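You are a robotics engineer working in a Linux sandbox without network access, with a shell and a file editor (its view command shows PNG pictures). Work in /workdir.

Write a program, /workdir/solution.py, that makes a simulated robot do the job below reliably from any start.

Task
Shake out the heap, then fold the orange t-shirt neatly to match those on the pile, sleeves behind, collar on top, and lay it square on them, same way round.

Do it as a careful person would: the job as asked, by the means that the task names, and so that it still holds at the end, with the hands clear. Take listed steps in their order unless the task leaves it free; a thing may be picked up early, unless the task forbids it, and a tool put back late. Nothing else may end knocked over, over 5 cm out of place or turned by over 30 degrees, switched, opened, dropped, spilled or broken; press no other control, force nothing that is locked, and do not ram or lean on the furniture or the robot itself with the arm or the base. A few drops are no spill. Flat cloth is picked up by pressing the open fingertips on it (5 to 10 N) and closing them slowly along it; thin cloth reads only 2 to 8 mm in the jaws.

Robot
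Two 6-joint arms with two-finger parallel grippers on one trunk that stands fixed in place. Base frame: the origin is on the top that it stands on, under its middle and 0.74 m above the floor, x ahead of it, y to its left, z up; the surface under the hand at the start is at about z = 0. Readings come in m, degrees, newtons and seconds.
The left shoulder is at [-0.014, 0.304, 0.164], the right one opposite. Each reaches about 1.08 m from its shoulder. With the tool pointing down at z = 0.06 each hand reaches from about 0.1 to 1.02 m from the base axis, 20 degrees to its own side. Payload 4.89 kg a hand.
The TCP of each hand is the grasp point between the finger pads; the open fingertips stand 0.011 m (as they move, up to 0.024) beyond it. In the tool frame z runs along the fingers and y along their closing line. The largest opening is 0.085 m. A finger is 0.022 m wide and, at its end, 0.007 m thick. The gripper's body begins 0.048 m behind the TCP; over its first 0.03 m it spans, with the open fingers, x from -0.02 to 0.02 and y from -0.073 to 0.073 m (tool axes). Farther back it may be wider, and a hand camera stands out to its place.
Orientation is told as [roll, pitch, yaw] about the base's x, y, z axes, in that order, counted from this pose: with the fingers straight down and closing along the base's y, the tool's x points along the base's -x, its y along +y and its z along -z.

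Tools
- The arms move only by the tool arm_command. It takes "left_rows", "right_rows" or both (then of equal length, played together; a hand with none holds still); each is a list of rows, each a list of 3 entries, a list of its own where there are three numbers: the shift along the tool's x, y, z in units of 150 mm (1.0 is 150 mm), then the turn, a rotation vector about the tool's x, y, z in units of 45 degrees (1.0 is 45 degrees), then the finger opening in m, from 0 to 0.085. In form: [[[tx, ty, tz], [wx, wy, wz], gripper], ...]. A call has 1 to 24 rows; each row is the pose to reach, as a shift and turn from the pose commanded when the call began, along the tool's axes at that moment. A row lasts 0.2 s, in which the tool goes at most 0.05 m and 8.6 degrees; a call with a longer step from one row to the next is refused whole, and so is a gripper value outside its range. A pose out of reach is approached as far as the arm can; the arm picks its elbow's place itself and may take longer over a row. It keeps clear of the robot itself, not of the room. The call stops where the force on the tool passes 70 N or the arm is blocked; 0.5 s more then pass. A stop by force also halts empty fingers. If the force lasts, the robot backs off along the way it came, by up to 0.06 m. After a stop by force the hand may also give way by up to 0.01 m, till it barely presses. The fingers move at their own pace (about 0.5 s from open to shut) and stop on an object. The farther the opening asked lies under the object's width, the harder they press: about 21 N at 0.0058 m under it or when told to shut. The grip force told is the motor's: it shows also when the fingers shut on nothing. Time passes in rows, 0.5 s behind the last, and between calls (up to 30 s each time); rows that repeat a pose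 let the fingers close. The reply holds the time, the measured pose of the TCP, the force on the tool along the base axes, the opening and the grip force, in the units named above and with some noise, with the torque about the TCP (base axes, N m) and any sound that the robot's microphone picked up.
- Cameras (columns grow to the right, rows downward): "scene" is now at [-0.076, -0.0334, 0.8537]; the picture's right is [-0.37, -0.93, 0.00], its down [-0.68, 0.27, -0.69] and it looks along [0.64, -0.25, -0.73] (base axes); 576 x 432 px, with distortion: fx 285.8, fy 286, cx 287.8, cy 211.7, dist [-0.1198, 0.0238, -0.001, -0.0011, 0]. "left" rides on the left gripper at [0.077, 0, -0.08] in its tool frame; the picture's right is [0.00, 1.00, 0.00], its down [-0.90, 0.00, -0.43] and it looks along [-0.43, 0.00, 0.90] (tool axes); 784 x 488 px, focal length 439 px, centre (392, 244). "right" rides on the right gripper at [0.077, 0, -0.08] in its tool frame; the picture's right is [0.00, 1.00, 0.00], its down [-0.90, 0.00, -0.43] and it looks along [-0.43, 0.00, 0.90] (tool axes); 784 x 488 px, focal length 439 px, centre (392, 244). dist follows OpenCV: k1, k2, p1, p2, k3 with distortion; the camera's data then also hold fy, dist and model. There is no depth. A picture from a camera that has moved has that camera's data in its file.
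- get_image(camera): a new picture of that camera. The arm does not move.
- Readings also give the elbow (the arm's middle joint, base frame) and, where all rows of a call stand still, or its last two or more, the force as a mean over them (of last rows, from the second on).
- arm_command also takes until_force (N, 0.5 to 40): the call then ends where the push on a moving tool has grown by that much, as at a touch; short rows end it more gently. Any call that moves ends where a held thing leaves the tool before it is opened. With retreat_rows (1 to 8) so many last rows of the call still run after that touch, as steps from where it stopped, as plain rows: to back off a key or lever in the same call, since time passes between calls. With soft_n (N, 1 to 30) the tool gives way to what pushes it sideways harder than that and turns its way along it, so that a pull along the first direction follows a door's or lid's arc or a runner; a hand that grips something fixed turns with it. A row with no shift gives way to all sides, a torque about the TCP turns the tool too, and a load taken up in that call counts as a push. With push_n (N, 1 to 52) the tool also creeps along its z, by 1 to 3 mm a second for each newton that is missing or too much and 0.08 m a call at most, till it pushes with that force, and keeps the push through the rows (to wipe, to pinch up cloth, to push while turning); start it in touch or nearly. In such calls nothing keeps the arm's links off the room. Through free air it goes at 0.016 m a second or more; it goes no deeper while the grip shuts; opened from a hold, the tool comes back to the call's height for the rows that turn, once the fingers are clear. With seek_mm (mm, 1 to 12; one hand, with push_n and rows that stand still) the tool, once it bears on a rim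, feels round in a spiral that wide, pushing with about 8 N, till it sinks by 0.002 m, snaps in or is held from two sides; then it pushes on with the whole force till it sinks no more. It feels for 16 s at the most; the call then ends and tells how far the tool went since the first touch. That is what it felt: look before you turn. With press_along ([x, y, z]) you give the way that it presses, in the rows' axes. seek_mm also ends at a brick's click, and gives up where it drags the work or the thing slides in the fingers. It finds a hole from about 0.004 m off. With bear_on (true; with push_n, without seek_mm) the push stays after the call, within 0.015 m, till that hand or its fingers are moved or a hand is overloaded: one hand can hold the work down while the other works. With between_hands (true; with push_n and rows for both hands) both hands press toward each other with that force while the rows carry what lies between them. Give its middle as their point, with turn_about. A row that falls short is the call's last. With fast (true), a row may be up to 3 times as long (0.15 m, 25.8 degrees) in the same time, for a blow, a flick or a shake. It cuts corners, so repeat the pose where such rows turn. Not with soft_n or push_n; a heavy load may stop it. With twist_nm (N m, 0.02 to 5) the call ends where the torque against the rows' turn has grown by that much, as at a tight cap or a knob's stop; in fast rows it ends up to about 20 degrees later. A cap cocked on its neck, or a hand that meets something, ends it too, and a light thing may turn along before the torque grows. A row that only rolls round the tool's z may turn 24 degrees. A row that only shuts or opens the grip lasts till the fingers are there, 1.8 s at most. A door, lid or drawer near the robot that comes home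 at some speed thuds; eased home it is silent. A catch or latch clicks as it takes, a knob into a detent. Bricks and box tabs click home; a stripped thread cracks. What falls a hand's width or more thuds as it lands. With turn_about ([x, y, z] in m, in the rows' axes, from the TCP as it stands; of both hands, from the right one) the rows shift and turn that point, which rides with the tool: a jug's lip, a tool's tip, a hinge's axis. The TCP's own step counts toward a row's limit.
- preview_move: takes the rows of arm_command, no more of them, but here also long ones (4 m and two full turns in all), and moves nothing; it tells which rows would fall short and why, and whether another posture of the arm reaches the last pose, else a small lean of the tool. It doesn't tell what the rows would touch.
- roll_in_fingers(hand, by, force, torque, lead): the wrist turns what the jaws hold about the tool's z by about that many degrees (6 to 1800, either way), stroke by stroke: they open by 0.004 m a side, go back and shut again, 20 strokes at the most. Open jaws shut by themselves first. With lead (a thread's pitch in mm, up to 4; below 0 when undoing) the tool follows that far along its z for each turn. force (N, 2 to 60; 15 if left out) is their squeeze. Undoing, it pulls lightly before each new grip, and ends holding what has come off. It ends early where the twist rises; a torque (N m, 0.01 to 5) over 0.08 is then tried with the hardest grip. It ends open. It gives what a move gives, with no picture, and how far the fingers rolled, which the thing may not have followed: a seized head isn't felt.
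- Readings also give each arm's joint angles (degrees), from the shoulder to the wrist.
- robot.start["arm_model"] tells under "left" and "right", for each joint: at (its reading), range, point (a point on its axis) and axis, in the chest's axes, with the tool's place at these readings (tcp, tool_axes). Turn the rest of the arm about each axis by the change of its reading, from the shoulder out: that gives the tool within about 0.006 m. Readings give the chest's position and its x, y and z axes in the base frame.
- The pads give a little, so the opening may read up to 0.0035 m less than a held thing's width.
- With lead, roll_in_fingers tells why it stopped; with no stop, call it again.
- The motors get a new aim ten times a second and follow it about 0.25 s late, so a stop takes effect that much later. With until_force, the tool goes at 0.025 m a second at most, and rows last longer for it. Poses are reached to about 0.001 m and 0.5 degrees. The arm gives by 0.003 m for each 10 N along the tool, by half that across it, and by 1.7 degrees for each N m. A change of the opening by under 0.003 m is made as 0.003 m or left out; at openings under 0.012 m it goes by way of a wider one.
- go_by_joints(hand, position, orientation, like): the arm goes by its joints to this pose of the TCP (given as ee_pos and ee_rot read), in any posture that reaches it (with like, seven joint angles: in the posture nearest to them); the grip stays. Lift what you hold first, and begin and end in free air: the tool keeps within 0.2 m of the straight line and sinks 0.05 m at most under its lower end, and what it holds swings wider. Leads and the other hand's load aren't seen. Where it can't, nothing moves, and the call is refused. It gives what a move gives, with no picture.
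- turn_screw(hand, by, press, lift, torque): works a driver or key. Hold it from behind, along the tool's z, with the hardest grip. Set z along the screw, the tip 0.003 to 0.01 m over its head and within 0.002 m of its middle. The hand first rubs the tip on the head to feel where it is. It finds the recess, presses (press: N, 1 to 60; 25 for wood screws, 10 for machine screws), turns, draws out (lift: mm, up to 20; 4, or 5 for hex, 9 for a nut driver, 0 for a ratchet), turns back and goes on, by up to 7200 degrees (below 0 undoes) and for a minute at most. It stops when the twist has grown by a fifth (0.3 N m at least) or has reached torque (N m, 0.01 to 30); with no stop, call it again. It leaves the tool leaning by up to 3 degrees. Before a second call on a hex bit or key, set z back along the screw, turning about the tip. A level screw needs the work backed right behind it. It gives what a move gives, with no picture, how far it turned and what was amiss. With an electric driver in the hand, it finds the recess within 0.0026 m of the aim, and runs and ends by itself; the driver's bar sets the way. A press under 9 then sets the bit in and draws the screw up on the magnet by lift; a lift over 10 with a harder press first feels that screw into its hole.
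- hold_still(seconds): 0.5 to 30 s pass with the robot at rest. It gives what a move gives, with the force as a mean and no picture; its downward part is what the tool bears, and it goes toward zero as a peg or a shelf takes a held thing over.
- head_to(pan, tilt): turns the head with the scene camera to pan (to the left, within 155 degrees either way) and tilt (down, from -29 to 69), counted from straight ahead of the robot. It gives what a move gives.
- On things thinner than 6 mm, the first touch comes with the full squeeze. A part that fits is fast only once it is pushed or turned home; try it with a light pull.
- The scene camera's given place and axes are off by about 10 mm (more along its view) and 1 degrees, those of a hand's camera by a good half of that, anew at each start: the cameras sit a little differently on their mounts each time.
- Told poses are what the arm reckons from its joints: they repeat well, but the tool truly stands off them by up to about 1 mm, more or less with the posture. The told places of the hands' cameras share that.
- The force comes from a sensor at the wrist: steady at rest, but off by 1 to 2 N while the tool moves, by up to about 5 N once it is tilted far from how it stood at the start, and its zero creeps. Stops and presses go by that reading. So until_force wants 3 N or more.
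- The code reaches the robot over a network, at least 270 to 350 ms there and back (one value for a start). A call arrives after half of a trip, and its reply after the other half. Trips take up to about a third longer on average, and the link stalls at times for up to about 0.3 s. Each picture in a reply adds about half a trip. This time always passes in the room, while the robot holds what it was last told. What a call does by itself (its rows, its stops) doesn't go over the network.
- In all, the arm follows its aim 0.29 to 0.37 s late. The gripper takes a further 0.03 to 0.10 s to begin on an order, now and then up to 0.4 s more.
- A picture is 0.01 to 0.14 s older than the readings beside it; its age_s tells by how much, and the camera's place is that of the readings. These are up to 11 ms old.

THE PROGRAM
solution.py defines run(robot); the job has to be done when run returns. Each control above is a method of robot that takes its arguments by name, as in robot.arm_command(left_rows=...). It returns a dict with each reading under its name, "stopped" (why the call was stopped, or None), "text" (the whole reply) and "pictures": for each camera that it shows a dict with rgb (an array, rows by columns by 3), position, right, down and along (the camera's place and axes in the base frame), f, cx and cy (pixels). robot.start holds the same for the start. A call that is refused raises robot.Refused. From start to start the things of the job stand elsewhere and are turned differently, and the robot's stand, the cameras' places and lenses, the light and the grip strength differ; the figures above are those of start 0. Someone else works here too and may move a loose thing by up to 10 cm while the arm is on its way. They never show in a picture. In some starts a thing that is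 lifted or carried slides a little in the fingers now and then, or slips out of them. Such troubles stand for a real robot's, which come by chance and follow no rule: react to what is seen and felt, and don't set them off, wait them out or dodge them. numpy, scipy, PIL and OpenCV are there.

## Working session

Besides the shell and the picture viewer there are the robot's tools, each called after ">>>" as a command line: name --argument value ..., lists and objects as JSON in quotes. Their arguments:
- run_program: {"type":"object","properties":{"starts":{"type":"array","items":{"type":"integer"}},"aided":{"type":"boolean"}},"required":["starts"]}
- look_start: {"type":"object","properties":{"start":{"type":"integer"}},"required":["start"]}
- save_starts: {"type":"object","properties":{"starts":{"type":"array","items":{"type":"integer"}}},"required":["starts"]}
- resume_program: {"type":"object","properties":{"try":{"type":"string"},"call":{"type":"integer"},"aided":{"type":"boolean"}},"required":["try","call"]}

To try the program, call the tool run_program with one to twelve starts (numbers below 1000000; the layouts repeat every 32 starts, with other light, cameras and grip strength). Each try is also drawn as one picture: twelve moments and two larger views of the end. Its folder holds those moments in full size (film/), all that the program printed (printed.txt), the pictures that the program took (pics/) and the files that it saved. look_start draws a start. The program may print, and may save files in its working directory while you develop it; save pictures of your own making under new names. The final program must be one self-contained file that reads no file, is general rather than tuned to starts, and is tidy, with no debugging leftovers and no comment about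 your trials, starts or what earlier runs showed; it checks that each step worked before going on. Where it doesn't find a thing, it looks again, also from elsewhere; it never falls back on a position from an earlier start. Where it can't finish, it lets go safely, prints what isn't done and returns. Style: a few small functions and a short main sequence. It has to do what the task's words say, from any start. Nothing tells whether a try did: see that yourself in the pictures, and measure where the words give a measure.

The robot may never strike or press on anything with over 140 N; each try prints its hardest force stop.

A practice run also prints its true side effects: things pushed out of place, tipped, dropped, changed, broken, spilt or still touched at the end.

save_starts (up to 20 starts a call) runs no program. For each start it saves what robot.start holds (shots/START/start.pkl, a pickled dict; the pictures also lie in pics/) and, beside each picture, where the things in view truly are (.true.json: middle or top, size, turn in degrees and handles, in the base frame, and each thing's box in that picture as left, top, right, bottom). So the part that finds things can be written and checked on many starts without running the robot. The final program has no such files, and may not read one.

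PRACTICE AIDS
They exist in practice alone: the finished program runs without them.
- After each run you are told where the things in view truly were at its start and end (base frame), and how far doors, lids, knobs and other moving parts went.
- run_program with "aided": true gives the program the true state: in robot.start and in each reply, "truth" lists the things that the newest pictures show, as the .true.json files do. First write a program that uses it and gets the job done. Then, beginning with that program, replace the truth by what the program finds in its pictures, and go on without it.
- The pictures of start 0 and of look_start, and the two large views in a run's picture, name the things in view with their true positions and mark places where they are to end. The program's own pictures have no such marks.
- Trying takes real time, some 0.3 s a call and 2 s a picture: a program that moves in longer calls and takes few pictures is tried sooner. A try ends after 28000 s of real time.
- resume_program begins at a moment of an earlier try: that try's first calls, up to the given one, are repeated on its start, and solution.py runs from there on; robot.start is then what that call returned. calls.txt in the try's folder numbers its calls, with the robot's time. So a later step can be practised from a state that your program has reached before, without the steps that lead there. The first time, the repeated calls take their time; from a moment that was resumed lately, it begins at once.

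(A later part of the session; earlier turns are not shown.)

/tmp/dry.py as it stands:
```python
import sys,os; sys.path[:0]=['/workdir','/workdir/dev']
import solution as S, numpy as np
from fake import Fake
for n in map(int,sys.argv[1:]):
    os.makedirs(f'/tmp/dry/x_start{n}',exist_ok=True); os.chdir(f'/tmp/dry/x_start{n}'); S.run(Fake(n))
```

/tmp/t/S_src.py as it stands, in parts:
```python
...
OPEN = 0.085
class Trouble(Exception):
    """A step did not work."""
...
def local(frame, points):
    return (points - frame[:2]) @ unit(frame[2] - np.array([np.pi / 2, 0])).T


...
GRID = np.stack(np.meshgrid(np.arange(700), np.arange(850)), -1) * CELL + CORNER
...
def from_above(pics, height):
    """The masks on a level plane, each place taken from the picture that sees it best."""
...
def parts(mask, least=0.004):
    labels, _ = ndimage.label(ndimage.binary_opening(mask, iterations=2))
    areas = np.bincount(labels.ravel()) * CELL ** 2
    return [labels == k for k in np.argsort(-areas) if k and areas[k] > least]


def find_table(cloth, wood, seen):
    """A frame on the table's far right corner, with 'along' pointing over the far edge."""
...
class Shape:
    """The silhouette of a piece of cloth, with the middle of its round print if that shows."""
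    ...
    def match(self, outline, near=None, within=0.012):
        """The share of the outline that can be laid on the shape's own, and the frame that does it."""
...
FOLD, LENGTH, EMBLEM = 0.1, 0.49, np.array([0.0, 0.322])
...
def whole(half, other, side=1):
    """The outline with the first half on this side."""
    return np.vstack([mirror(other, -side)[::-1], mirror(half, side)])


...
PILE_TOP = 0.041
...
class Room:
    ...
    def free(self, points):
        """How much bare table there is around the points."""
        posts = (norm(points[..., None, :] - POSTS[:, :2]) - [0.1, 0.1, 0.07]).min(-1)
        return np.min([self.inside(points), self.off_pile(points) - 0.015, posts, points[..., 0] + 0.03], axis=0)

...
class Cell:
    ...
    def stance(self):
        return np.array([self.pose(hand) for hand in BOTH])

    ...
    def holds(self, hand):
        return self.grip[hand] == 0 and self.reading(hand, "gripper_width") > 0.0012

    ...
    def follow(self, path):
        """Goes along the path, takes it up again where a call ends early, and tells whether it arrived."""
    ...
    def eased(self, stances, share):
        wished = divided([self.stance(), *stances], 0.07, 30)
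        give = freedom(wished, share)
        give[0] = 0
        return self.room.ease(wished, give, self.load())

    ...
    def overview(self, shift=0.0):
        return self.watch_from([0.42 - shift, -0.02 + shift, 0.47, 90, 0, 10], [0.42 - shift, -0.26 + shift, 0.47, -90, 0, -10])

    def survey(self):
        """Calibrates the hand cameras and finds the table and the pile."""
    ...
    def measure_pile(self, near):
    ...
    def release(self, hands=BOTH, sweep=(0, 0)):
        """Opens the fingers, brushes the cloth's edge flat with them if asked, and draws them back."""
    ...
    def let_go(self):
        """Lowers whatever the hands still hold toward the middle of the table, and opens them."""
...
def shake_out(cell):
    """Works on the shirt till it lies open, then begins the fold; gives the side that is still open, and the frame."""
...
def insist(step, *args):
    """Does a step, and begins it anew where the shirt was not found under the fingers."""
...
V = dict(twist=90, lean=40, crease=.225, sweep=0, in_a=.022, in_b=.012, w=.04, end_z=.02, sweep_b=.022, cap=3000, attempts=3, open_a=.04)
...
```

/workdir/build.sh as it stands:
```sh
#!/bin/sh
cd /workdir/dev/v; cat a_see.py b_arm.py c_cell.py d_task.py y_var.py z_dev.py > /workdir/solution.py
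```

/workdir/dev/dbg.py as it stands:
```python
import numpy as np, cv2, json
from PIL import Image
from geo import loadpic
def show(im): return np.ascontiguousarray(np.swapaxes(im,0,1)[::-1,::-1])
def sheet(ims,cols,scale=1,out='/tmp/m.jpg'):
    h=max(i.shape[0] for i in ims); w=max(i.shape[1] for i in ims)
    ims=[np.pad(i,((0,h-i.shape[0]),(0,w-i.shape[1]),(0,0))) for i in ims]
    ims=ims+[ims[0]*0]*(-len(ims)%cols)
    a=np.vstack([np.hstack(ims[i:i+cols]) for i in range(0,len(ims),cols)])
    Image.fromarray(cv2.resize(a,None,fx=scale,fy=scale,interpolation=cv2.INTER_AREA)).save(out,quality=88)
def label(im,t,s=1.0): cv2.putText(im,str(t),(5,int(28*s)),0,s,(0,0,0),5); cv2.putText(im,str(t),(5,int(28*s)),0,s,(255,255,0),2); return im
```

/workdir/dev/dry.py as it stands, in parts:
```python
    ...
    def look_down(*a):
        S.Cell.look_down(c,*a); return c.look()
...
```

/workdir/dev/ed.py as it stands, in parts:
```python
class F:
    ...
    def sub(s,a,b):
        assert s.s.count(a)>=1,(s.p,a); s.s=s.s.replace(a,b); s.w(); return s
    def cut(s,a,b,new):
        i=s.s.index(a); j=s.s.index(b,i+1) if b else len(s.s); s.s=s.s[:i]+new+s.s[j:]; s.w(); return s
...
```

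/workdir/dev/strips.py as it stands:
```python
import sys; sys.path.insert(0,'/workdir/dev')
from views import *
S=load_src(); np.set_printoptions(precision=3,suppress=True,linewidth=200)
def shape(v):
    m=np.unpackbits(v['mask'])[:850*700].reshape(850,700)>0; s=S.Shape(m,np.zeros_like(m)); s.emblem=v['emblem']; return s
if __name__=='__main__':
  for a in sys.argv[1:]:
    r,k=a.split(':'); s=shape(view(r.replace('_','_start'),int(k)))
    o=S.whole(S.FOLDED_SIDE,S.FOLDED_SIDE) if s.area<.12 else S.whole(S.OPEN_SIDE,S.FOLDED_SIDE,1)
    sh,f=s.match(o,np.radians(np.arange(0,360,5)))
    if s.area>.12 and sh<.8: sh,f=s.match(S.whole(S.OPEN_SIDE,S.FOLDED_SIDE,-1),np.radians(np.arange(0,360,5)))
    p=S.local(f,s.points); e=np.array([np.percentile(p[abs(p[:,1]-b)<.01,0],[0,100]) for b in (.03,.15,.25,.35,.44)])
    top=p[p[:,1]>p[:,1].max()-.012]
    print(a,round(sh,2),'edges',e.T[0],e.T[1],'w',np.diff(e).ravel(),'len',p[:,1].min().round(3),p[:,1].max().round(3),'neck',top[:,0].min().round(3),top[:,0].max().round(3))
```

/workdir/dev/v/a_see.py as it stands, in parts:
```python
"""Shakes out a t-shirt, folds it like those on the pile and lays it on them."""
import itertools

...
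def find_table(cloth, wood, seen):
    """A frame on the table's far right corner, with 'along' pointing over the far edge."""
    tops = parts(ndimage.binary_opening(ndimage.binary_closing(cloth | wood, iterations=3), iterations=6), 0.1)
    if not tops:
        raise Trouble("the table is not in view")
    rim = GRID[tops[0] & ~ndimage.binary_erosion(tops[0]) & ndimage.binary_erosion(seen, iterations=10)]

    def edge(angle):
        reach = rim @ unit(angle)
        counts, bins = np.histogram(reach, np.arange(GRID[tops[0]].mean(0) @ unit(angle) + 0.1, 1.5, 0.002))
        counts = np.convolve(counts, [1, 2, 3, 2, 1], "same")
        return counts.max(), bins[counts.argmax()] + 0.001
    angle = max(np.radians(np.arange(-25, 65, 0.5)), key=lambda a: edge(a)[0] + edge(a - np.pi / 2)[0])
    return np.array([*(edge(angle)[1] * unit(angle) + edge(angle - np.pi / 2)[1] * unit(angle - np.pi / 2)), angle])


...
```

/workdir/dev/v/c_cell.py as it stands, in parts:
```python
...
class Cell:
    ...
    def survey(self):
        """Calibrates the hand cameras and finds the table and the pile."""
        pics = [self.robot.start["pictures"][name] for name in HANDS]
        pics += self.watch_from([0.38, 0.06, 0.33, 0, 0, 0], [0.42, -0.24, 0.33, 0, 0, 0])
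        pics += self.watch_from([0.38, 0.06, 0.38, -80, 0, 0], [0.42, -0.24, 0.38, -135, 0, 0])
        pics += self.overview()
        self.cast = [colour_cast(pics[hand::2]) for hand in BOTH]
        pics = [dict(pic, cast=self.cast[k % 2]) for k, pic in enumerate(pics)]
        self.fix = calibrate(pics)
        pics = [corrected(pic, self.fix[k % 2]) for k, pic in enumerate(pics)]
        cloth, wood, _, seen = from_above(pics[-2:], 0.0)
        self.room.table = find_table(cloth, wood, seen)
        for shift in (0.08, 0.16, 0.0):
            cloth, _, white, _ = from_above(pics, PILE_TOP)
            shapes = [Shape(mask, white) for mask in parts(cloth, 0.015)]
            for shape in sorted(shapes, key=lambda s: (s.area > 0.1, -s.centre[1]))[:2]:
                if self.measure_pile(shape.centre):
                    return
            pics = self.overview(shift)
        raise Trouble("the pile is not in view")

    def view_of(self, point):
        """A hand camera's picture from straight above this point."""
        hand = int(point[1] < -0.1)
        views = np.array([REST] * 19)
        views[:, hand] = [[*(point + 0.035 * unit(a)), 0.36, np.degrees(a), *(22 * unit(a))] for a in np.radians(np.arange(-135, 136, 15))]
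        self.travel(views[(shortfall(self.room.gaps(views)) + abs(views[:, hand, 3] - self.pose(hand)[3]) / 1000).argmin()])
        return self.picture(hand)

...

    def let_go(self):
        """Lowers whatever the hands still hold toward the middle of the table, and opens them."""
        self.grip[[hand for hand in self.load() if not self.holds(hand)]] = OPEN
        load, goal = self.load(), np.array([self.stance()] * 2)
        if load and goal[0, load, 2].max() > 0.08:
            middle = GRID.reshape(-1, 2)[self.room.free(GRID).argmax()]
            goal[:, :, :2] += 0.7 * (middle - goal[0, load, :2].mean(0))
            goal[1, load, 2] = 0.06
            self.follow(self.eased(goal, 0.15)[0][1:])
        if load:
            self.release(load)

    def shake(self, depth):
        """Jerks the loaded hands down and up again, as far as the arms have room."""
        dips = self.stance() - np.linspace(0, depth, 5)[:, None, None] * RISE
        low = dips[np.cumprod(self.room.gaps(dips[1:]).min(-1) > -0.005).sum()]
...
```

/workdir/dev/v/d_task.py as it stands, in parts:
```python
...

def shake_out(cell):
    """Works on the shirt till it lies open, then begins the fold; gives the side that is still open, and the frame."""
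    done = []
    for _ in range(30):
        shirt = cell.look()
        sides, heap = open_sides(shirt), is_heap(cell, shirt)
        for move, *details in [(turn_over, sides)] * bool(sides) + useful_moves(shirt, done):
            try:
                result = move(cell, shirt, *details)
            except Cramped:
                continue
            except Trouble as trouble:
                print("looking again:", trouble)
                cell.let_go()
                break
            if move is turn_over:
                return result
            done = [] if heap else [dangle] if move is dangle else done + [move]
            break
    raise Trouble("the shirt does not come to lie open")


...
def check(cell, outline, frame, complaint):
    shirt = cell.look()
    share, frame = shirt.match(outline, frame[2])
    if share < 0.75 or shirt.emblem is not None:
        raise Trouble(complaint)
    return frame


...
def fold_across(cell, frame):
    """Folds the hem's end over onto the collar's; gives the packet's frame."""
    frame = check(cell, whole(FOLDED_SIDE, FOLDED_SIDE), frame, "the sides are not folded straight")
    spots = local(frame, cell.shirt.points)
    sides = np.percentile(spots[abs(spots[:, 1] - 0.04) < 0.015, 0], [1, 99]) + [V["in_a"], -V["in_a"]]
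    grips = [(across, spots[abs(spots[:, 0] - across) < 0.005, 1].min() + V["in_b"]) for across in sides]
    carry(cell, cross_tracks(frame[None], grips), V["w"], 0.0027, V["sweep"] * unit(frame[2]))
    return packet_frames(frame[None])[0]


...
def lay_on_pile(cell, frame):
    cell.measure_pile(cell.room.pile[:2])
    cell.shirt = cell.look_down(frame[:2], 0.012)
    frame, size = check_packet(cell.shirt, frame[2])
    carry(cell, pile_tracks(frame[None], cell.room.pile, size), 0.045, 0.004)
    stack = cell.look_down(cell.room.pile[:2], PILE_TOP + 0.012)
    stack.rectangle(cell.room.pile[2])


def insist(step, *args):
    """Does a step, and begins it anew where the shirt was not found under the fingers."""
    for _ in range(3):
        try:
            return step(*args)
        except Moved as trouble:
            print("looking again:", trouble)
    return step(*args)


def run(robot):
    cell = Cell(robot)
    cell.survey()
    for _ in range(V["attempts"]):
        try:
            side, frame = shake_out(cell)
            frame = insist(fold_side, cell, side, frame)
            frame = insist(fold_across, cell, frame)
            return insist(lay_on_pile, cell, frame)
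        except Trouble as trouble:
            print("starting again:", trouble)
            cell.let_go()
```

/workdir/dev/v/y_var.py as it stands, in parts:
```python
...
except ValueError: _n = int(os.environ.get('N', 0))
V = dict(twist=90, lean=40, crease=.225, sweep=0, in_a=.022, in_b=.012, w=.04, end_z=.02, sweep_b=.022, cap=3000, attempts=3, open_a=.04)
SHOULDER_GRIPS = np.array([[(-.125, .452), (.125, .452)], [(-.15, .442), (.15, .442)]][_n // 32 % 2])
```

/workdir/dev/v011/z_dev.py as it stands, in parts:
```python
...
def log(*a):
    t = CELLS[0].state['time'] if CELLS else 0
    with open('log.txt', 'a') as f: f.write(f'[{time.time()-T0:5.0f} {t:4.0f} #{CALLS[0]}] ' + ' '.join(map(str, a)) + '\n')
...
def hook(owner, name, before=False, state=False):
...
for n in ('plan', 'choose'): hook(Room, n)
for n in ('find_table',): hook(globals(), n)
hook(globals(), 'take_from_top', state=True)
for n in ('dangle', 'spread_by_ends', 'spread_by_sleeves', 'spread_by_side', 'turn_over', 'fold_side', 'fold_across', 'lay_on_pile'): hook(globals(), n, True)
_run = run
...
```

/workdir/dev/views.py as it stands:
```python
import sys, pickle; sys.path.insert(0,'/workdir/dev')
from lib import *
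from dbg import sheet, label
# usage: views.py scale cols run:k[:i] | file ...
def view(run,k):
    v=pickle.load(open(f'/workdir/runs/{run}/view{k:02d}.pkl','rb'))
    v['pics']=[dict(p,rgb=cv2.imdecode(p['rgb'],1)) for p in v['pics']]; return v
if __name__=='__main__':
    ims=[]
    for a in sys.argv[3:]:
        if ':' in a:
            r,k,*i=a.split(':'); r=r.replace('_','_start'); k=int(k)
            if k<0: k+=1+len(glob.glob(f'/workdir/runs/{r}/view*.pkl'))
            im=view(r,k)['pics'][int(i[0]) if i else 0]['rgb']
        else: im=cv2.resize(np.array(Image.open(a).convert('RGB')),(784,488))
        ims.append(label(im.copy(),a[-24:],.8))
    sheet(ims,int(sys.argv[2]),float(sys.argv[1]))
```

```bash
cd /workdir; cat dev/finals.py; python3 dev/finals.py 011 010 009 2>&1 | tail -40; cat dev/dry.py; cat dev/lg.sh; cat dev/ed.py
```

```text
"""usage: finals.py batch... -> metrics of each look at the pile after laying"""
import sys,re; sys.path.insert(0,'/workdir/dev')
from strips import *
out=[]
for b in sys.argv[1:]:
  for f in sorted(glob.glob(f'runs/{b}_*/log.txt')):
    run=f.split('/')[1]; last=''; 
    for l in open(f):
        if '>> ' in l: last=l.split('>> ')[1].strip(); rel=False
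        if ' release ' in l: rel=True
        m=re.search(r'picture (\d+) down',l)
        if m and last=='lay_on_pile' and rel:
            v=view(run,int(m[1])); s=shape(v); p=S.local(v['pile'],s.points); res=[]
            for ax,sg in ((0,-1),(0,1),(1,-1),(1,1)):
                prof=[ (sg*p[abs(p[:,1-ax]-t)<.004,ax]).max() for t in np.arange(-.08,.081,.01)]
                res.append((np.median(prof),(sg*p[:,ax]).max()))
            res=np.array(res); fr,sz=s.rectangle(v['pile'][2])
            t=v['truth']; t=t['things'] if isinstance(t,dict) else t or []
            print(run,m[1],'pile',v['size'],'med',res[:,0],'out',res[:,1]-res[:,0],'emb',None if s.emblem is None else S.local(v['pile'],s.emblem),'turn',np.degrees(fr[2]-v['pile'][2]).round(),'fill',round(s.area/sz.prod(),2))
            out.append(run.replace('start','')+':'+m[1]+':.056')
print(*out)
011_start129 7 pile [0.205 0.224] med [0.105 0.113 0.12  0.127] out [0.005 0.002 0.008 0.001] emb [0.    0.028] turn 0.0 fill 0.99
011_start130 7 pile [0.204 0.222] med [0.117 0.104 0.117 0.127] out [0.006 0.002 0.01  0.001] emb [-0.011  0.037] turn 0.0 fill 0.98
011_start132 7 pile [0.205 0.225] med [0.117 0.11  0.123 0.124] out [0.004 0.012 0.009 0.002] emb [0.004 0.027] turn 1.0 fill 0.98
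010_start100 7 pile [0.203 0.224] med [0.123 0.111 0.119 0.125] out [0.012 0.009 0.008 0.001] emb [0.001 0.03 ] turn 0.0 fill 0.97
010_start101 7 pile [0.206 0.226] med [0.105 0.119 0.107 0.133] out [0.003 0.003 0.016 0.006] emb [-0.001  0.09 ] turn -2.0 fill 0.97
010_start103 7 pile [0.204 0.223] med [0.114 0.118 0.11  0.127] out [0.007 0.004 0.008 0.005] emb [0.016 0.079] turn -1.0 fill 0.96
010_start104 7 pile [0.204 0.224] med [0.123 0.115 0.122 0.13 ] out [0.013 0.012 0.015 0.002] emb [0.021 0.031] turn 4.0 fill 0.95
010_start106 7 pile [0.204 0.224] med [0.115 0.115 0.122 0.124] out [0.009 0.008 0.008 0.002] emb [0.009 0.039] turn 0.0 fill 0.97
010_start110 7 pile [0.204 0.225] med [0.123 0.112 0.113 0.119] out [0.012 0.009 0.01  0.006] emb [0.004 0.047] turn 0.0 fill 0.95
010_start111 7 pile [0.202 0.223] med [0.107 0.114 0.11  0.134] out [0.002 0.015 0.003 0.003] emb [0.012 0.083] turn 3.0 fill 0.97
010_start96 7 pile [0.205 0.225] med [0.117 0.114 0.117 0.117] out [0.003 0.016 0.009 0.015] emb [-0.013  0.041] turn -1.0 fill 0.94
010_start98 7 pile [0.206 0.224] med [0.122 0.124 0.116 0.115] out [0.008 0.007 0.009 0.011] emb [-0.004  0.041] turn -2.0 fill 0.95
010_start99 7 pile [0.204 0.225] med [0.115 0.11  0.113 0.131] out [0.002 0.009 0.011 0.003] emb [-0.005  0.075] turn 2.0 fill 0.97
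Traceback (most recent call last):
  File "/workdir/dev/finals.py", line 18, in <module>
    t=v['truth']; t=t['things'] if isinstance(t,dict) else t or []
      ~^^^^^^^^^
KeyError: 'truth'
"""Runs each step on synthetic silhouettes with the kinematic stand-in."""
import sys; sys.path.insert(0,'/workdir/dev')
from lib import *; import time, pickle, inspect
from dbg import *
from fake import Fake
S=load_src(); np.set_printoptions(precision=2,suppress=True,linewidth=220)
VERB=os.environ.get('V'); L=pickle.load(open('/workdir/dev/layouts.pkl','rb'))
S.from_above=lambda *a: [np.zeros(S.GRID.shape[:2],bool)]*4
def shape(poly,emblem=None):
    m=np.zeros(S.GRID.shape[:2],'u1'); cv2.fillPoly(m,[px(S,poly)],1); w=np.zeros_like(m)
    if emblem is not None: cv2.circle(w,px(S,emblem),24,1,-1)
    return S.Shape(m>0,w>0)
def nm(j): return f'L{j}' if j<29 else f'R{j-29}' if j<58 else f'G{j-58}' if j<76 else f'cloth{j-76}'
def outline(l,r): return np.vstack([r,S.mirror(l,-1)[::-1]])
def cell(n):
    r=Fake(n); c=S.Cell(r); l=L[n]; a=np.radians(round(l['angle']/45)*45)
    c.room.table=np.array([*(l['hi'][0]*S.unit(a)+l['hi'][1]*S.unit(a-np.pi/2)),a])
    p=l['pile'][0] if l['pile'] else l['guess']
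    c.room.pile=np.array([*p[0],np.radians(p[1])]); c.room.pile_size=np.array([.215,.244])
    c.picture=lambda h: None; c.without_pile=lambda p: p; c.measure_pile=lambda p: (c.look_down(p,0),1)
    def look_down(*a):
        S.Cell.look_down(c,*a); return c.look()
    c.look_down=look_down
    c.notes=[]; c.worst=1; c.goals=[]
    ch,pl,es=c.room.choose,c.room.plan,c.room.ease
    def choose(foot,tr,k):
        t=time.time(); r=ch(foot,tr,k); c.notes.append(f'ch {r[1][0]:.1f} ({time.time()-t:.1f}s)'); c.goals+=[(g,np.array(foot)) for g in r[0]]; return r
    def ease(*a): r=es(*a); c.eases.append(r); return r
    def plan(*a):
        t=time.time(); c.eases=[]
        try: r=pl(*a)
        except S.Trouble:
            e=max(c.eases,key=lambda e:e[2]); g=c.room.gaps(e[0],S.BOTH[2-a[0].shape[2]:]); i,j=np.unravel_index(g.argmin(),g.shape)
            c.notes.append(f"best {e[2]:.3f} at {i} {nm(j)} {e[0][i,0]} {e[0][i,1]}"); raise
        e=[e for e in c.eases if e[0] is r[1]][0]; c.notes.append(f'pl#{r[0]} {e[1]:.0f} {e[2]:.3f} ({len(c.eases)},{time.time()-t:.1f}s)'); c.plan=r[1]; c.notes.append('tw'+''.join(str(int(abs(np.sin(np.radians(y-a[0][r[0],0,0,3])))>.5)) for y in r[1][3,:,3]))
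        if c.goals: c.goal=c.goals[r[0]%len(c.goals)]
        return r
    c.eases=[]; c.room.choose,c.room.plan,c.room.ease=choose,plan,ease
    send=c.send
    def s2(path,hands=S.BOTH,**k):
        g=c.room.gaps(np.array(path)); i,j=np.unravel_index(g.argmin(),g.shape); c.worst=min(c.worst,g.min())
        if VERB and g.min()<-.008: print('        !','/'.join(f.function for f in inspect.stack()[1:4]),i,len(path),nm(j),g.min().round(3),*np.array(path)[i])
        send(path,hands,**k); r.yaw_hint={h:np.array(path)[-1,h,3] for h in hands}; r.fix_joints()
    c.send=s2
    c.overview()
    return c
def draw(c,title,polys):
    im=np.full((*S.GRID.shape[:2],3),90,'u1'); im[c.room.free(S.GRID)>0]=(215,190,150)
    cv2.polylines(im,[px(S,S.place(c.room.pile,c.room.pile_size/2*np.array([[1,1],[1,-1],[-1,-1],[-1,1]])))],True,(0,0,255),2)
    for p,col in zip(polys,((200,100,30),(0,140,0),(0,0,0))): cv2.polylines(im,[px(S,p)],True,col,2)
    for h in (0,1): p=c.plan[S.STEPS:,h]; col=[(255,0,0),(0,0,255)][h]; cv2.polylines(im,[px(S,p[:,:2])],False,col,2); cv2.circle(im,px(S,p[0,:2]),6,col,-1)
    return label(show(im)[60:560,130:730].copy(),title,.9)
def step(c,name,f):
    c.notes.clear(); c.goals.clear(); c.worst=1; t=c.state['time']; t0=time.time()
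    try: r=f()
    except S.Trouble as e: r=None; c.notes.append('TROUBLE '+str(e))
    c.overview()
    print('   ',name,*c.notes,'worst',np.round(c.worst,3),f"{c.state['time']-t:.0f}s cpu {time.time()-t0:.0f}",flush=True); return r
rng=np.random.default_rng(int(os.environ.get('SEED',0)))
def noisy(f,about=(0,.25)):
    g=f+[0,0,rng.normal(0,.035)]; g[:2]+=S.place(f,[about])[0]-S.place(g,[about])[0]+rng.normal(0,.014,2); return g
def open_shirt(frame,up=True): return shape(S.place(frame,outline(S.OPEN_SIDE,S.OPEN_SIDE)),S.place(frame,[S.EMBLEM])[0] if up else None)
def fold(c,frame,ims,n,sides=(-1,1)):
    full=S.place(frame,outline(S.OPEN_SIDE,S.OPEN_SIDE)); c.shirt=open_shirt(frame)
    r=step(c,'A',lambda:S.turn_over(c,c.shirt,[(s,frame) for s in sides]))
    if r is None: return False
    side,f=r; f=noisy(f); half=S.place(f,S.whole(S.OPEN_SIDE,S.FOLDED_SIDE,side)); ims.append(draw(c,f'{n} A side {side}',[full,half]))
    def shows(*a):
        def look(): c.shirt=shape(*a); return c.shirt
        c.look=look
    shows(half); f2=step(c,'B',lambda:S.fold_side(c,side,f))
    if f2 is None: return True
    shows(S.place(f,outline(S.FOLDED_SIDE,S.FOLDED_SIDE))); r=step(c,'C',lambda:S.fold_across(c,f2))
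    pk=S.place(f2,np.array([(-.1,0),(.1,0),(.1,.25),(-.1,.25)])+[0,.245]); shows(pk,None); c.finish=True
    if r is not None: step(c,'D',lambda:S.lay_on_pile(c,r)); ims.append(draw(c,f'{n} D',[pk]))
    return True
def shoulders(c,frame,ims,n,poly=None,up=True):
    c.shirt=open_shirt(frame,up) if poly is None else shape(poly,S.place(frame,[S.EMBLEM])[0] if up else None); old=c.goal=None
    step(c,f'shoulders {up}',lambda:S.spread_by_shoulders(c,c.shirt,frame))
    if c.goal is None: return None
    g,foot=c.goal; w=S.place(g,foot); new=np.array([*(w[4]+w[5])/2,S.heading(w[0]-w[4]+w[1]-w[5])]); ims.append(draw(c,f'{n} shoulders',[c.shirt.hull,w[[0,2,3,1,5,4]]])); return noisy(new)
if __name__=='__main__':
    ims=[]
    for n in map(int,sys.argv[1:]):
        c=cell(n); sh=L[n]['shirt']; print(n)
        if sh['lies_open']>.9:
            q=np.array(sh['own_corners'])[:,:2]; hem=(q[0]+q[1])/2; frame=np.array([*hem,S.heading(np.array(sh['neck'][:2])-hem)])
        else:
            ctr=np.array(sh['centre'][:2]); c.shirt=shape(ctr+.09*S.unit(np.arange(12)*np.pi/6)); c.goal=None; step(c,'dangle',lambda:S.dangle(c,c.shirt))
            if c.goal is None: continue
            g,foot=c.goal; rope=S.place(noisy(g,(0,0)),[(-.02,0),(.02,0),(.08,-.3),(.02,-.52),(-.02,-.52),(-.08,-.3)]); ims.append(draw(c,f'{n} dangle',[rope]))
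            c.shirt=shape(rope); c.goal=None
            step(c,'ends',lambda:S.spread_by_ends(c,c.shirt))
            if c.goal is None: continue
            g,foot=c.goal; way=-np.sign(foot[0][0]); g=noisy(g,(0,0))
            side=rng.choice([-1,1]); tri=S.mirror(np.array([(.28,.38),(.16,.455),(.055,.495),(-.055,.495),(-.16,.455),(-.28,.38),(-.222,.28),(-.182,.29),(-.182,0)]),side)
            held=S.line_frame(*tri[[0,-1]][::side]); P=S.local(held,tri); assert P[:,1].mean()<0
            frame=np.array([0,0,g[2]-held[2]+np.pi/2]); frame[:2]=g[:2]-S.place(frame,[held[:2]])[0]; tri=S.place(frame,tri); ims.append(draw(c,f'{n} ends',[rope,tri]))
            frame=shoulders(c,frame,ims,n,tri,rng.random()<.5)
            if frame is None: continue
        for _ in range(3):
            if fold(c,frame,ims,n): break
            frame=shoulders(c,frame,ims,n)
            if frame is None: break
    sheet(ims,7 if len(ims)>8 else 4,.45 if len(ims)>8 else .7,os.environ.get('OUT','/tmp/m.jpg'))
#!/bin/sh
# usage: lg.sh RUN pattern starts...
r=$1; p=$2; shift; shift
for s in "$@"; do echo "== $s"; grep -E "$p" /workdir/runs/${r}_start$s/log.txt | sed 's/approached as far as the arm can//g; s/  */ /g' | cut -c1-${W:-250}; done
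class F:
    def __init__(s,n): s.p=f'/workdir/dev/v/{n}.py'; s.s=open(s.p).read()
    def sub(s,a,b):
        assert s.s.count(a)>=1,(s.p,a); s.s=s.s.replace(a,b); s.w(); return s
    def cut(s,a,b,new):
        i=s.s.index(a); j=s.s.index(b,i+1) if b else len(s.s); s.s=s.s[:i]+new+s.s[j:]; s.w(); return s
    def w(s): open(s.p,'w').write(s.s)
```

```bash
cd /workdir; cat dev/strips.py; cat > dev/stripcheck.py <<'E'
import sys,re; sys.path.insert(0,'/workdir/dev')
from strips import *
for b in sys.argv[1:]:
  for f in sorted(glob.glob(f'runs/{b}_*/log.txt')):
    run=f.split('/')[1]; last=''
    for l in open(f):
        if '>> ' in l: last=l.split('>> ')[1].strip(); first=True
        m=re.search(r'picture (\d+) look',l)
        if m and last=='fold_across' and first:
            first=False
            v=view(run,int(m[1])); s=shape(v); share,fr=s.match(S.whole(S.FOLDED_SIDE,S.FOLDED_SIDE)); p=S.local(fr,s.points)
            w=[np.percentile(p[abs(p[:,1]-b)<.01,0],[0,100]) for b in (.03,.13,.24,.35,.44)]
            print(run,m[1],round(share,2),'area',round(s.area,3),'amax',abs(p[:,0]).max().round(3),'b',p[:,1].min().round(3),p[:,1].max().round(3),*[x.round(3) for x in w])
E
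python3 dev/stripcheck.py 011 010
```

```text
import sys; sys.path.insert(0,'/workdir/dev')
from views import *
S=load_src(); np.set_printoptions(precision=3,suppress=True,linewidth=200)
def shape(v):
    m=np.unpackbits(v['mask'])[:850*700].reshape(850,700)>0; s=S.Shape(m,np.zeros_like(m)); s.emblem=v['emblem']; return s
if __name__=='__main__':
  for a in sys.argv[1:]:
    r,k=a.split(':'); s=shape(view(r.replace('_','_start'),int(k)))
    o=S.whole(S.FOLDED_SIDE,S.FOLDED_SIDE) if s.area<.12 else S.whole(S.OPEN_SIDE,S.FOLDED_SIDE,1)
    sh,f=s.match(o,np.radians(np.arange(0,360,5)))
    if s.area>.12 and sh<.8: sh,f=s.match(S.whole(S.OPEN_SIDE,S.FOLDED_SIDE,-1),np.radians(np.arange(0,360,5)))
    p=S.local(f,s.points); e=np.array([np.percentile(p[abs(p[:,1]-b)<.01,0],[0,100]) for b in (.03,.15,.25,.35,.44)])
    top=p[p[:,1]>p[:,1].max()-.012]
    print(a,round(sh,2),'edges',e.T[0],e.T[1],'w',np.diff(e).ravel(),'len',p[:,1].min().round(3),p[:,1].max().round(3),'neck',top[:,0].min().round(3),top[:,0].max().round(3))
011_start129 4 1.0 area 0.098 amax 0.104 b -0.001 0.494 [-0.101  0.1  ] [-0.101  0.103] [-0.103  0.104] [-0.104  0.101] [-0.099  0.1  ]
011_start130 4 0.95 area 0.098 amax 0.105 b -0.0 0.488 [-0.103  0.1  ] [-0.102  0.103] [-0.102  0.104] [-0.102  0.103] [-0.102  0.102]
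011_start131 4 0.75 area 0.088 amax 0.101 b -0.003 0.485 [-0.071  0.1  ] [-0.085  0.095] [-0.098  0.097] [-0.1    0.098] [-0.091  0.101]
011_start132 4 0.92 area 0.096 amax 0.11 b -0.005 0.491 [-0.085  0.097] [-0.096  0.098] [-0.103  0.102] [-0.105  0.105] [-0.102  0.11 ]
011_start137 4 0.97 area 0.094 amax 0.106 b -0.0 0.492 [-0.103  0.096] [-0.1    0.101] [-0.088  0.101] [-0.098  0.101] [-0.105  0.098]
011_start187 9 0.74 area 0.092 amax 0.113 b -0.004 0.485 [-0.076  0.094] [-0.088  0.099] [-0.098  0.1  ] [-0.11   0.101] [-0.111  0.102]
010_start100 4 0.97 area 0.097 amax 0.11 b -0.008 0.48 [-0.108  0.104] [-0.106  0.103] [-0.103  0.105] [-0.101  0.099] [-0.094  0.094]
010_start101 4 1.0 area 0.098 amax 0.109 b -0.002 0.494 [-0.104  0.1  ] [-0.101  0.101] [-0.104  0.105] [-0.104  0.101] [-0.109  0.1  ]
010_start103 4 0.97 area 0.096 amax 0.107 b -0.002 0.49 [-0.091  0.098] [-0.099  0.098] [-0.105  0.102] [-0.103  0.102] [-0.104  0.105]
010_start104 4 0.92 area 0.1 amax 0.113 b 0.0 0.492 [-0.102  0.101] [-0.107  0.105] [-0.113  0.109] [-0.109  0.105] [-0.105  0.104]
010_start105 5 0.99 area 0.1 amax 0.112 b -0.001 0.49 [-0.111  0.103] [-0.106  0.104] [-0.104  0.108] [-0.104  0.105] [-0.105  0.106]
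010_start106 4 0.95 area 0.098 amax 0.108 b -0.001 0.489 [-0.099  0.1  ] [-0.103  0.101] [-0.108  0.103] [-0.105  0.103] [-0.105  0.108]
010_start110 4 0.86 area 0.093 amax 0.107 b -0.003 0.486 [-0.085  0.097] [-0.093  0.093] [-0.101  0.101] [-0.103  0.103] [-0.106  0.107]
010_start111 4 0.93 area 0.096 amax 0.109 b -0.003 0.487 [-0.093  0.1  ] [-0.102  0.099] [-0.108  0.102] [-0.106  0.101] [-0.099  0.102]
010_start96 4 0.97 area 0.098 amax 0.106 b -0.0 0.49 [-0.101  0.1  ] [-0.102  0.104] [-0.103  0.106] [-0.101  0.104] [-0.103  0.1  ]
010_start98 4 0.96 area 0.097 amax 0.11 b -0.003 0.488 [-0.104  0.101] [-0.105  0.102] [-0.09   0.104] [-0.103  0.101] [-0.11   0.099]
010_start99 4 0.99 area 0.099 amax 0.109 b -0.002 0.493 [-0.1    0.102] [-0.105  0.101] [-0.109  0.104] [-0.104  0.101] [-0.1    0.104]
```

```bash
cd /workdir; cat > /tmp/e.py <<'E'
import sys; sys.path.insert(0,'/workdir/dev')
from ed import F
f=F('d_task')
f.sub('if share < 0.75 or shirt.emblem is not None:','if share < 0.7 or shirt.emblem is not None:')
f.sub('''    spots = local(frame, cell.shirt.points)
    sides =''','''    spots = local(frame, cell.shirt.points)
    if abs(spots[:, 0]).max() > FOLD + 0.022:
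        raise Trouble("a sleeve sticks out")
    sides =''')
f.cut('''    stack = cell.look_down(cell.room.pile[:2], PILE_TOP + 0.012)''','def insist','''

def check_stack(cell):
    pile, size = cell.room.pile, cell.room.pile_size
    stack = cell.look_down(pile[:2], PILE_TOP + 0.012)
    if stack is None or stack.emblem is None or (abs(local(pile, stack.emblem) - [0, 0.05]) > [0.022, 0.035]).any():
        raise Trouble("the shirt's front is not in the middle on top")
    spots = local(pile, stack.points)
    for axis, sign in itertools.product((0, 1), (-1, 1)):
        out, along = sign * spots[:, axis], spots[:, 1 - axis]
        edge = np.median([out[abs(along - at) < 0.004].max(initial=0) for at in np.arange(-0.08, 0.081, 0.01)])
        if edge > size[axis] / 2 + 0.024 or out.max() > edge + 0.015:
            raise Trouble("the shirt does not lie square on the pile")


''')
f.cut('def run(robot):',None,'''def run(robot):
    cell = Cell(robot)
    try:
        cell.survey()
    except Trouble as trouble:
        return print(f"Nothing is done: {trouble}.")
    for _ in range(V["attempts"]):
        try:
            side, frame = shake_out(cell)
            frame = insist(fold_side, cell, side, frame)
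            frame = insist(fold_across, cell, frame)
            insist(lay_on_pile, cell, frame)
            check_stack(cell)
            return print("The shirt lies folded on the pile.")
        except Trouble as trouble:
            print(f"This attempt failed: {trouble}.")
            cell.let_go()
    print("Not done: the shirt does not lie neatly folded on the pile.")
''')
f=F('c_cell')
f.cut('    def let_go(self):','    def shake','''    def let_go(self):
        """Lowers whatever the hands still hold toward the middle of the table, and opens them."""
        middle = GRID.reshape(-1, 2)[self.room.free(GRID).argmax()]
        for lowering in (True, True, False):
            self.grip[[hand for hand in self.load() if not self.holds(hand)]] = OPEN
            load, goal = self.load(), np.array([self.stance()] * 2)
            with contextlib.suppress(Trouble):
                if load and lowering and goal[0, load, 2].max() > 0.08:
                    goal[:, :, :2] += 0.7 * (middle - goal[0, load, :2].mean(0))
                    goal[1, load, 2] = 0.06
                    self.follow(self.eased(goal, 0.15)[0][1:])
                if load:
                    self.release(load)

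''')
f.cut('        cloth, wood, _, seen = from_above(pics[-2:], 0.0)','    def view_of','''        for shift in (0.08, 0.16, 0.0):
            cloth, wood, _, seen = from_above(pics[-2:], 0.0)
            if self.room.table is None:
                self.room.table = find_table(cloth, wood, seen)
            cloth, _, white, _ = from_above(pics, PILE_TOP)
            shapes = sorted((Shape(mask, white) for mask in parts(cloth, 0.015)), key=lambda s: (s.area > 0.1, -s.centre[1]))
            if self.room.table is not None and any(self.measure_pile(shape.centre) for shape in shapes[:2]):
                return
            pics = self.overview(shift)
        raise Trouble("the table with its pile is not in view")

''')
f=F('a_see')
f.sub('import itertools','import contextlib\nimport itertools')
f.sub('''        raise Trouble("the table is not in view")''','''        return None''')
f=F('z_dev')
f.sub("'spread_by_sleeves'","'spread_by_shoulders'").sub("'lay_on_pile'): hook","'lay_on_pile', 'check_stack'): hook")
f.sub("for n in ('find_table',): hook(globals(), n)","for n in ('find_table', 'find_shoulders', 'open_sides'): hook(globals(), n)\nhook(Cell, 'let_go', True, True)")
f=F('y_var')
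f.sub("crease=.225","crease=[.24, .25][_n % 2]").sub("sweep_b=.022, cap=3000","sweep_b=.02, cap=5400")
E
python3 /tmp/e.py; sed -i "s/c.finish=True/c.finish=True/" dev/dry.py; sh build.sh; python3 -c "import solution"; (timeout 500 python3 dev/dry.py 6 2>&1 | tail -20)
```

```text
6
    dangle ch 0.0 (1.4s) pl#0 0 -0.003 (1,0.2s) tw00 worst -0.0 26s cpu 2
    ends ch 0.0 (3.4s) ch 0.0 (4.0s) pl#1 5 0.003 (2,1.1s) tw00 worst 0.011 32s cpu 9
    shoulders False ch 0.0 (3.2s) ch 0.0 (3.2s) pl#6 0 0.012 (1,0.5s) tw00 worst 0.011 29s cpu 7
    A ch 2.3 (8.8s) ch 1.6 (8.5s) pl#6 1 0.011 (1,0.5s) tw00 worst 0.011 25s cpu 18
    B pl#0 0 0.012 (1,0.2s) tw00 worst 0.012 25s cpu 1
    C pl#0 13 -0.007 (12,4.5s) tw00 worst -0.007 28s cpu 5
    D pl#0 1 0.011 (1,0.6s) tw00 worst 0.011 36s cpu 1
```

>>> run_program --starts '[198,205,208,212,218,236,241,243,248,251,193,226]'

```text
start 198: the program ran to its end; ended at 1346 s after 476 calls; force stops 5, the hardest at 70 N; side effects: none; picture: runs/012_start198/film.png
truly, at the start (base frame, m): orange t-shirt middle [0.456, -0.112, 0.035], its own corners (two of the hem, then the upper outer ends) [[0.394, -0.164, 0.002], [0.438, -0.099, 0.002], [0.536, -0.168, 0.001], [0.361, -0.102, 0.004]], the middle of its top edge [0.55, -0.094, 0.001], 17% lying open
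truly, at the end (base frame, m): orange t-shirt middle [0.319, -0.064, 0.013], its own corners (two of the hem, then the upper outer ends) [[0.3, -0.034, 0.002], [0.113, 0.021, 0.002], [0.306, -0.126, 0.001], [0.525, -0.212, 0.001]], the middle of its top edge [0.461, -0.098, 0.004], 39% lying open
looking again: a hand met something
looking again: the shirt has been moved
looking again: the shirt has been moved
looking again: the fingers found no cloth
looking again: the shirt has been moved
looking again: the fingers found no cloth
looking again: a hand met something
looking again: a hand met something
looking again: a hand met something
looking again: the fingers found no cloth
looking again: the shirt has been moved
looking again: the fingers found no cloth
looking again: the fingers found no cloth
looking again: the shirt has been moved
looking again: the shirt has been moved
looking again: the shirt has been moved
looking again: the fingers found no cloth
looking again: the fingers found no cloth
looking again: the fingers found no cloth
looking again: the fingers found no cloth
looking again: the fingers found no cloth
looking again: the fingers found no cloth
looking again: the fingers found no cloth
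looking again: the shirt has been moved
looking again: the shirt has been moved
looking again: the fingers found no cloth
looking again: the shirt has been moved
looking again: a hand met something
This attempt failed: the shirt does not come to lie open.
looking again: the shirt has been moved
looking again: the shirt has been moved
looking again: the shirt has been moved
looking again: the shirt has been moved
looking again: the shirt has been moved

start 205: the program ran to its end; ended at 812 s after 259 calls; force stops 0; side effects: none; picture: runs/012_start205/film.png
truly, at the start (base frame, m): orange t-shirt middle [0.478, -0.162, 0.038], its own corners (two of the hem, then the upper outer ends) [[0.423, -0.125, 0.002], [0.476, -0.135, 0.002], [0.558, -0.234, 0.001], [0.417, -0.204, 0.001]], the middle of its top edge [0.5, -0.197, 0.052], 16% lying open; folded orange t-shirt middle [0.271, 0.189, 0.031], turned 134.0 degrees; folded orange t-shirt middle [0.266, 0.181, 0.01], turned 132.0 degrees
truly, at the end (base frame, m): orange t-shirt middle [0.283, 0.202, 0.054], its own corners (two of the hem, then the upper outer ends) [[0.221, 0.071, 0.05], [0.163, 0.165, 0.047], [0.289, 0.142, 0.06], [0.235, 0.214, 0.05]], the middle of its top edge [0.183, 0.15, 0.06], 27% lying open; folded orange t-shirt middle [0.271, 0.189, 0.031], turned 134.0 degrees; folded orange t-shirt middle [0.266, 0.181, 0.01], turned 132.0 degrees
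This attempt failed: the shirt did not come down flat.
The shirt lies folded on the pile.

start 208: the program ran to its end; ended at 800 s after 249 calls; force stops 0; side effects: none; picture: runs/012_start208/film.png
truly, at the start (base frame, m): orange t-shirt middle [0.423, -0.253, 0.038], its own corners (two of the hem, then the upper outer ends) [[0.411, -0.187, 0.002], [0.441, -0.232, 0.002], [0.429, -0.36, 0.001], [0.351, -0.239, 0.001]], the middle of its top edge [0.414, -0.293, 0.052], 16% lying open; folded orange t-shirt middle [0.518, 0.147, 0.031], turned 82.0 degrees; folded orange t-shirt middle [0.508, 0.151, 0.01], turned 79.0 degrees
truly, at the end (base frame, m): orange t-shirt middle [0.537, 0.139, 0.056], its own corners (two of the hem, then the upper outer ends) [[0.421, 0.102, 0.055], [0.446, 0.203, 0.06], [0.476, 0.093, 0.068], [0.517, 0.173, 0.05]], the middle of its top edge [0.423, 0.172, 0.046], 27% lying open; folded orange t-shirt middle [0.518, 0.147, 0.031], turned 82.0 degrees; folded orange t-shirt middle [0.508, 0.151, 0.01], turned 79.0 degrees
This attempt failed: the shirt did not come down flat.
The shirt lies folded on the pile.

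start 212: the program ran to its end; ended at 660 s after 222 calls; force stops 0; side effects: none; picture: runs/012_start212/film.png
truly, at the start (base frame, m): orange t-shirt middle [0.54, -0.191, 0.038], its own corners (two of the hem, then the upper outer ends) [[0.595, -0.229, 0.002], [0.542, -0.218, 0.002], [0.46, -0.119, 0.001], [0.601, -0.149, 0.001]], the middle of its top edge [0.518, -0.156, 0.052], 16% lying open; folded orange t-shirt middle [0.277, 0.172, 0.031], turned 129.0 degrees; folded orange t-shirt middle [0.269, 0.167, 0.01], turned 127.0 degrees
truly, at the end (base frame, m): orange t-shirt middle [0.289, 0.184, 0.054], its own corners (two of the hem, then the upper outer ends) [[0.228, 0.073, 0.052], [0.156, 0.167, 0.053], [0.278, 0.135, 0.048], [0.233, 0.234, 0.056]], the middle of its top edge [0.185, 0.117, 0.045], 27% lying open; folded orange t-shirt middle [0.277, 0.172, 0.031], turned 129.0 degrees; folded orange t-shirt middle [0.269, 0.167, 0.01], turned 127.0 degrees
The shirt lies folded on the pile.

start 218: the program ran to its end; ended at 717 s after 244 calls; force stops 0; side effects: club tee is still touched; picture: runs/012_start218/film.png
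truly, at the start (base frame, m): orange t-shirt middle [0.343, -0.252, 0.035], its own corners (two of the hem, then the upper outer ends) [[0.262, -0.245, 0.002], [0.339, -0.23, 0.002], [0.36, -0.348, 0.001], [0.283, -0.177, 0.004]], the middle of its top edge [0.422, -0.306, 0.001], 17% lying open; folded orange t-shirt middle [0.413, 0.165, 0.031], turned 86.0 degrees; folded orange t-shirt middle [0.404, 0.166, 0.01], turned 83.0 degrees
truly, at the end (base frame, m): orange t-shirt middle [0.193, -0.197, 0.007], its own corners (two of the hem, then the upper outer ends) [[0.029, 0.06, 0.015], [0.225, -0.126, 0.002], [0.171, -0.487, 0.013], [0.351, -0.021, 0.001]], the middle of its top edge [0.354, -0.294, 0.002], 63% lying open; folded orange t-shirt middle [0.413, 0.165, 0.031], turned 86.0 degrees
looking again: the fingers found no cloth
looking again: the fingers found no cloth
looking again: the fingers found no cloth
looking again: the fingers found no cloth

start 236: the program ran to its end; ended at 587 s after 196 calls; force stops 0; side effects: none; picture: runs/012_start236/film.png
truly, at the start (base frame, m): orange t-shirt middle [0.478, -0.162, 0.038], its own corners (two of the hem, then the upper outer ends) [[0.423, -0.125, 0.002], [0.476, -0.135, 0.002], [0.558, -0.234, 0.001], [0.417, -0.204, 0.001]], the middle of its top edge [0.5, -0.197, 0.052], 16% lying open; folded orange t-shirt middle [0.247, 0.208, 0.031], turned 141.0 degrees; folded orange t-shirt middle [0.245, 0.193, 0.01], turned 139.0 degrees
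truly, at the end (base frame, m): orange t-shirt middle [0.27, 0.23, 0.053], its own corners (two of the hem, then the upper outer ends) [[0.242, 0.079, 0.053], [0.139, 0.176, 0.061], [0.283, 0.183, 0.059], [0.226, 0.236, 0.05]], the middle of its top edge [0.201, 0.145, 0.05], 28% lying open; folded orange t-shirt middle [0.247, 0.208, 0.031], turned 141.0 degrees; folded orange t-shirt middle [0.245, 0.193, 0.01], turned 139.0 degrees
This attempt failed: the shirt did not come down flat.
The shirt lies folded on the pile.

start 241: the program ran to its end; ended at 517 s after 166 calls; force stops 0; side effects: none; picture: runs/012_start241/film.png
truly, at the start (base frame, m): orange t-shirt middle [0.377, -0.318, 0.035], its own corners (two of the hem, then the upper outer ends) [[0.458, -0.325, 0.002], [0.381, -0.34, 0.002], [0.36, -0.222, 0.001], [0.437, -0.393, 0.004]], the middle of its top edge [0.298, -0.264, 0.001], 17% lying open; folded orange t-shirt middle [0.452, 0.127, 0.031], turned 95.0 degrees; folded orange t-shirt middle [0.44, 0.119, 0.01], turned 92.0 degrees
truly, at the end (base frame, m): orange t-shirt middle [0.479, 0.121, 0.056], its own corners (two of the hem, then the upper outer ends) [[0.353, 0.066, 0.055], [0.347, 0.177, 0.051], [0.468, 0.058, 0.057], [0.461, 0.157, 0.051]], the middle of its top edge [0.372, 0.102, 0.061], 25% lying open; folded orange t-shirt middle [0.452, 0.127, 0.031], turned 95.0 degrees; folded orange t-shirt middle [0.44, 0.119, 0.01], turned 92.0 degrees
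The shirt lies folded on the pile.

start 243: the program ran to its end; ended at 553 s after 183 calls; force stops 0; side effects: none; picture: runs/012_start243/film.png
truly, at the start (base frame, m): orange t-shirt middle [0.456, -0.135, 0.035], its own corners (two of the hem, then the upper outer ends) [[0.518, -0.083, 0.002], [0.474, -0.148, 0.002], [0.376, -0.079, 0.001], [0.551, -0.145, 0.004]], the middle of its top edge [0.362, -0.153, 0.001], 17% lying open; folded orange t-shirt middle [0.228, 0.21, 0.031], turned 146.0 degrees; folded orange t-shirt middle [0.229, 0.194, 0.01], turned 144.0 degrees
truly, at the end (base frame, m): orange t-shirt middle [0.24, 0.232, 0.053], its own corners (two of the hem, then the upper outer ends) [[0.223, 0.086, 0.052], [0.113, 0.179, 0.051], [0.256, 0.167, 0.054], [0.214, 0.242, 0.056]], the middle of its top edge [0.16, 0.155, 0.048], 29% lying open; folded orange t-shirt middle [0.228, 0.21, 0.031], turned 146.0 degrees; folded orange t-shirt middle [0.229, 0.194, 0.01], turned 144.0 degrees
The shirt lies folded on the pile.

start 248: the program ran to its end; ended at 721 s after 232 calls; force stops 0; side effects: none; picture: runs/012_start248/film.png
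truly, at the start (base frame, m): orange t-shirt middle [0.478, -0.162, 0.038], its own corners (two of the hem, then the upper outer ends) [[0.423, -0.125, 0.002], [0.476, -0.135, 0.002], [0.558, -0.234, 0.001], [0.417, -0.204, 0.001]], the middle of its top edge [0.5, -0.197, 0.052], 16% lying open; folded orange t-shirt middle [0.258, 0.177, 0.031], turned 138.0 degrees; folded orange t-shirt middle [0.255, 0.167, 0.01], turned 135.0 degrees
truly, at the end (base frame, m): orange t-shirt middle [0.564, -0.103, 0.005], its own corners (two of the hem, then the upper outer ends) [[0.299, -0.047, 0.021], [0.432, 0.133, 0.012], [0.595, -0.222, 0.011], [0.512, -0.348, 0.009]], the middle of its top edge [0.755, -0.215, 0.004], 71% lying open
This attempt failed: the shirt did not come down flat.
This attempt failed: the shirt did not come down flat.
This attempt failed: the shirt did not come down flat.
Not done: the shirt does not lie neatly folded on the pile.

start 251: the program ran to its end; ended at 466 s after 157 calls; force stops 0; side effects: none; picture: runs/012_start251/film.png
truly, at the start (base frame, m): orange t-shirt middle [0.505, -0.155, 0.038], its own corners (two of the hem, then the upper outer ends) [[0.56, -0.193, 0.002], [0.507, -0.183, 0.002], [0.425, -0.084, 0.001], [0.566, -0.114, 0.001]], the middle of its top edge [0.483, -0.121, 0.052], 16% lying open
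truly, at the end (base frame, m): orange t-shirt middle [0.266, 0.188, 0.053], its own corners (two of the hem, then the upper outer ends) [[0.2, 0.079, 0.049], [0.123, 0.163, 0.049], [0.274, 0.108, 0.059], [0.238, 0.193, 0.046]], the middle of its top edge [0.181, 0.099, 0.048], 28% lying open; folded orange t-shirt middle [0.256, 0.171, 0.031], turned 137.0 degrees; folded orange t-shirt middle [0.253, 0.162, 0.01], turned 134.0 degrees
The shirt lies folded on the pile.

start 193: the program ran to its end; ended at 816 s after 282 calls; force stops 0; side effects: none; picture: runs/012_start193/film.png
truly, at the start (base frame, m): orange t-shirt middle [0.456, -0.384, 0.002], its own corners (two of the hem, then the upper outer ends) [[0.507, -0.697, 0.002], [0.768, -0.442, 0.003], [0.564, -0.101, 0.003], [0.171, -0.485, 0.003]], the middle of its top edge [0.3, -0.223, 0.002], 100% lying open; folded orange t-shirt middle [0.248, 0.115, 0.031], turned 140.0 degrees
truly, at the end (base frame, m): orange t-shirt middle [0.262, 0.13, 0.052], its own corners (two of the hem, then the upper outer ends) [[0.237, -0.011, 0.057], [0.126, 0.068, 0.052], [0.263, 0.067, 0.055], [0.235, 0.134, 0.046]], the middle of its top edge [0.187, 0.045, 0.049], 28% lying open; folded orange t-shirt middle [0.248, 0.115, 0.031], turned 140.0 degrees; folded orange t-shirt middle [0.245, 0.101, 0.01], turned 137.0 degrees
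This attempt failed: the shirt does not lie square on the pile.
The shirt lies folded on the pile.

start 226: the program ran to its end; ended at 216 s after 73 calls; force stops 0; side effects: none; picture: runs/012_start226/film.png
truly, at the start (base frame, m): orange t-shirt middle [0.452, -0.32, 0.002], its own corners (two of the hem, then the upper outer ends) [[0.504, -0.633, 0.002], [0.764, -0.377, 0.003], [0.559, -0.037, 0.003], [0.167, -0.422, 0.003]], the middle of its top edge [0.295, -0.16, 0.002], 100% lying open; folded orange t-shirt middle [0.257, 0.182, 0.031], turned 142.0 degrees; folded orange t-shirt middle [0.256, 0.166, 0.01], turned 140.0 degrees
truly, at the end (base frame, m): orange t-shirt middle [0.26, 0.192, 0.053], its own corners (two of the hem, then the upper outer ends) [[0.26, 0.048, 0.043], [0.126, 0.161, 0.055], [0.22, 0.152, 0.046], [0.201, 0.197, 0.063]], the middle of its top edge [0.192, 0.088, 0.043], 31% lying open; folded orange t-shirt middle [0.257, 0.182, 0.031], turned 142.0 degrees; folded orange t-shirt middle [0.256, 0.166, 0.01], turned 140.0 degrees
The shirt lies folded on the pile.
```

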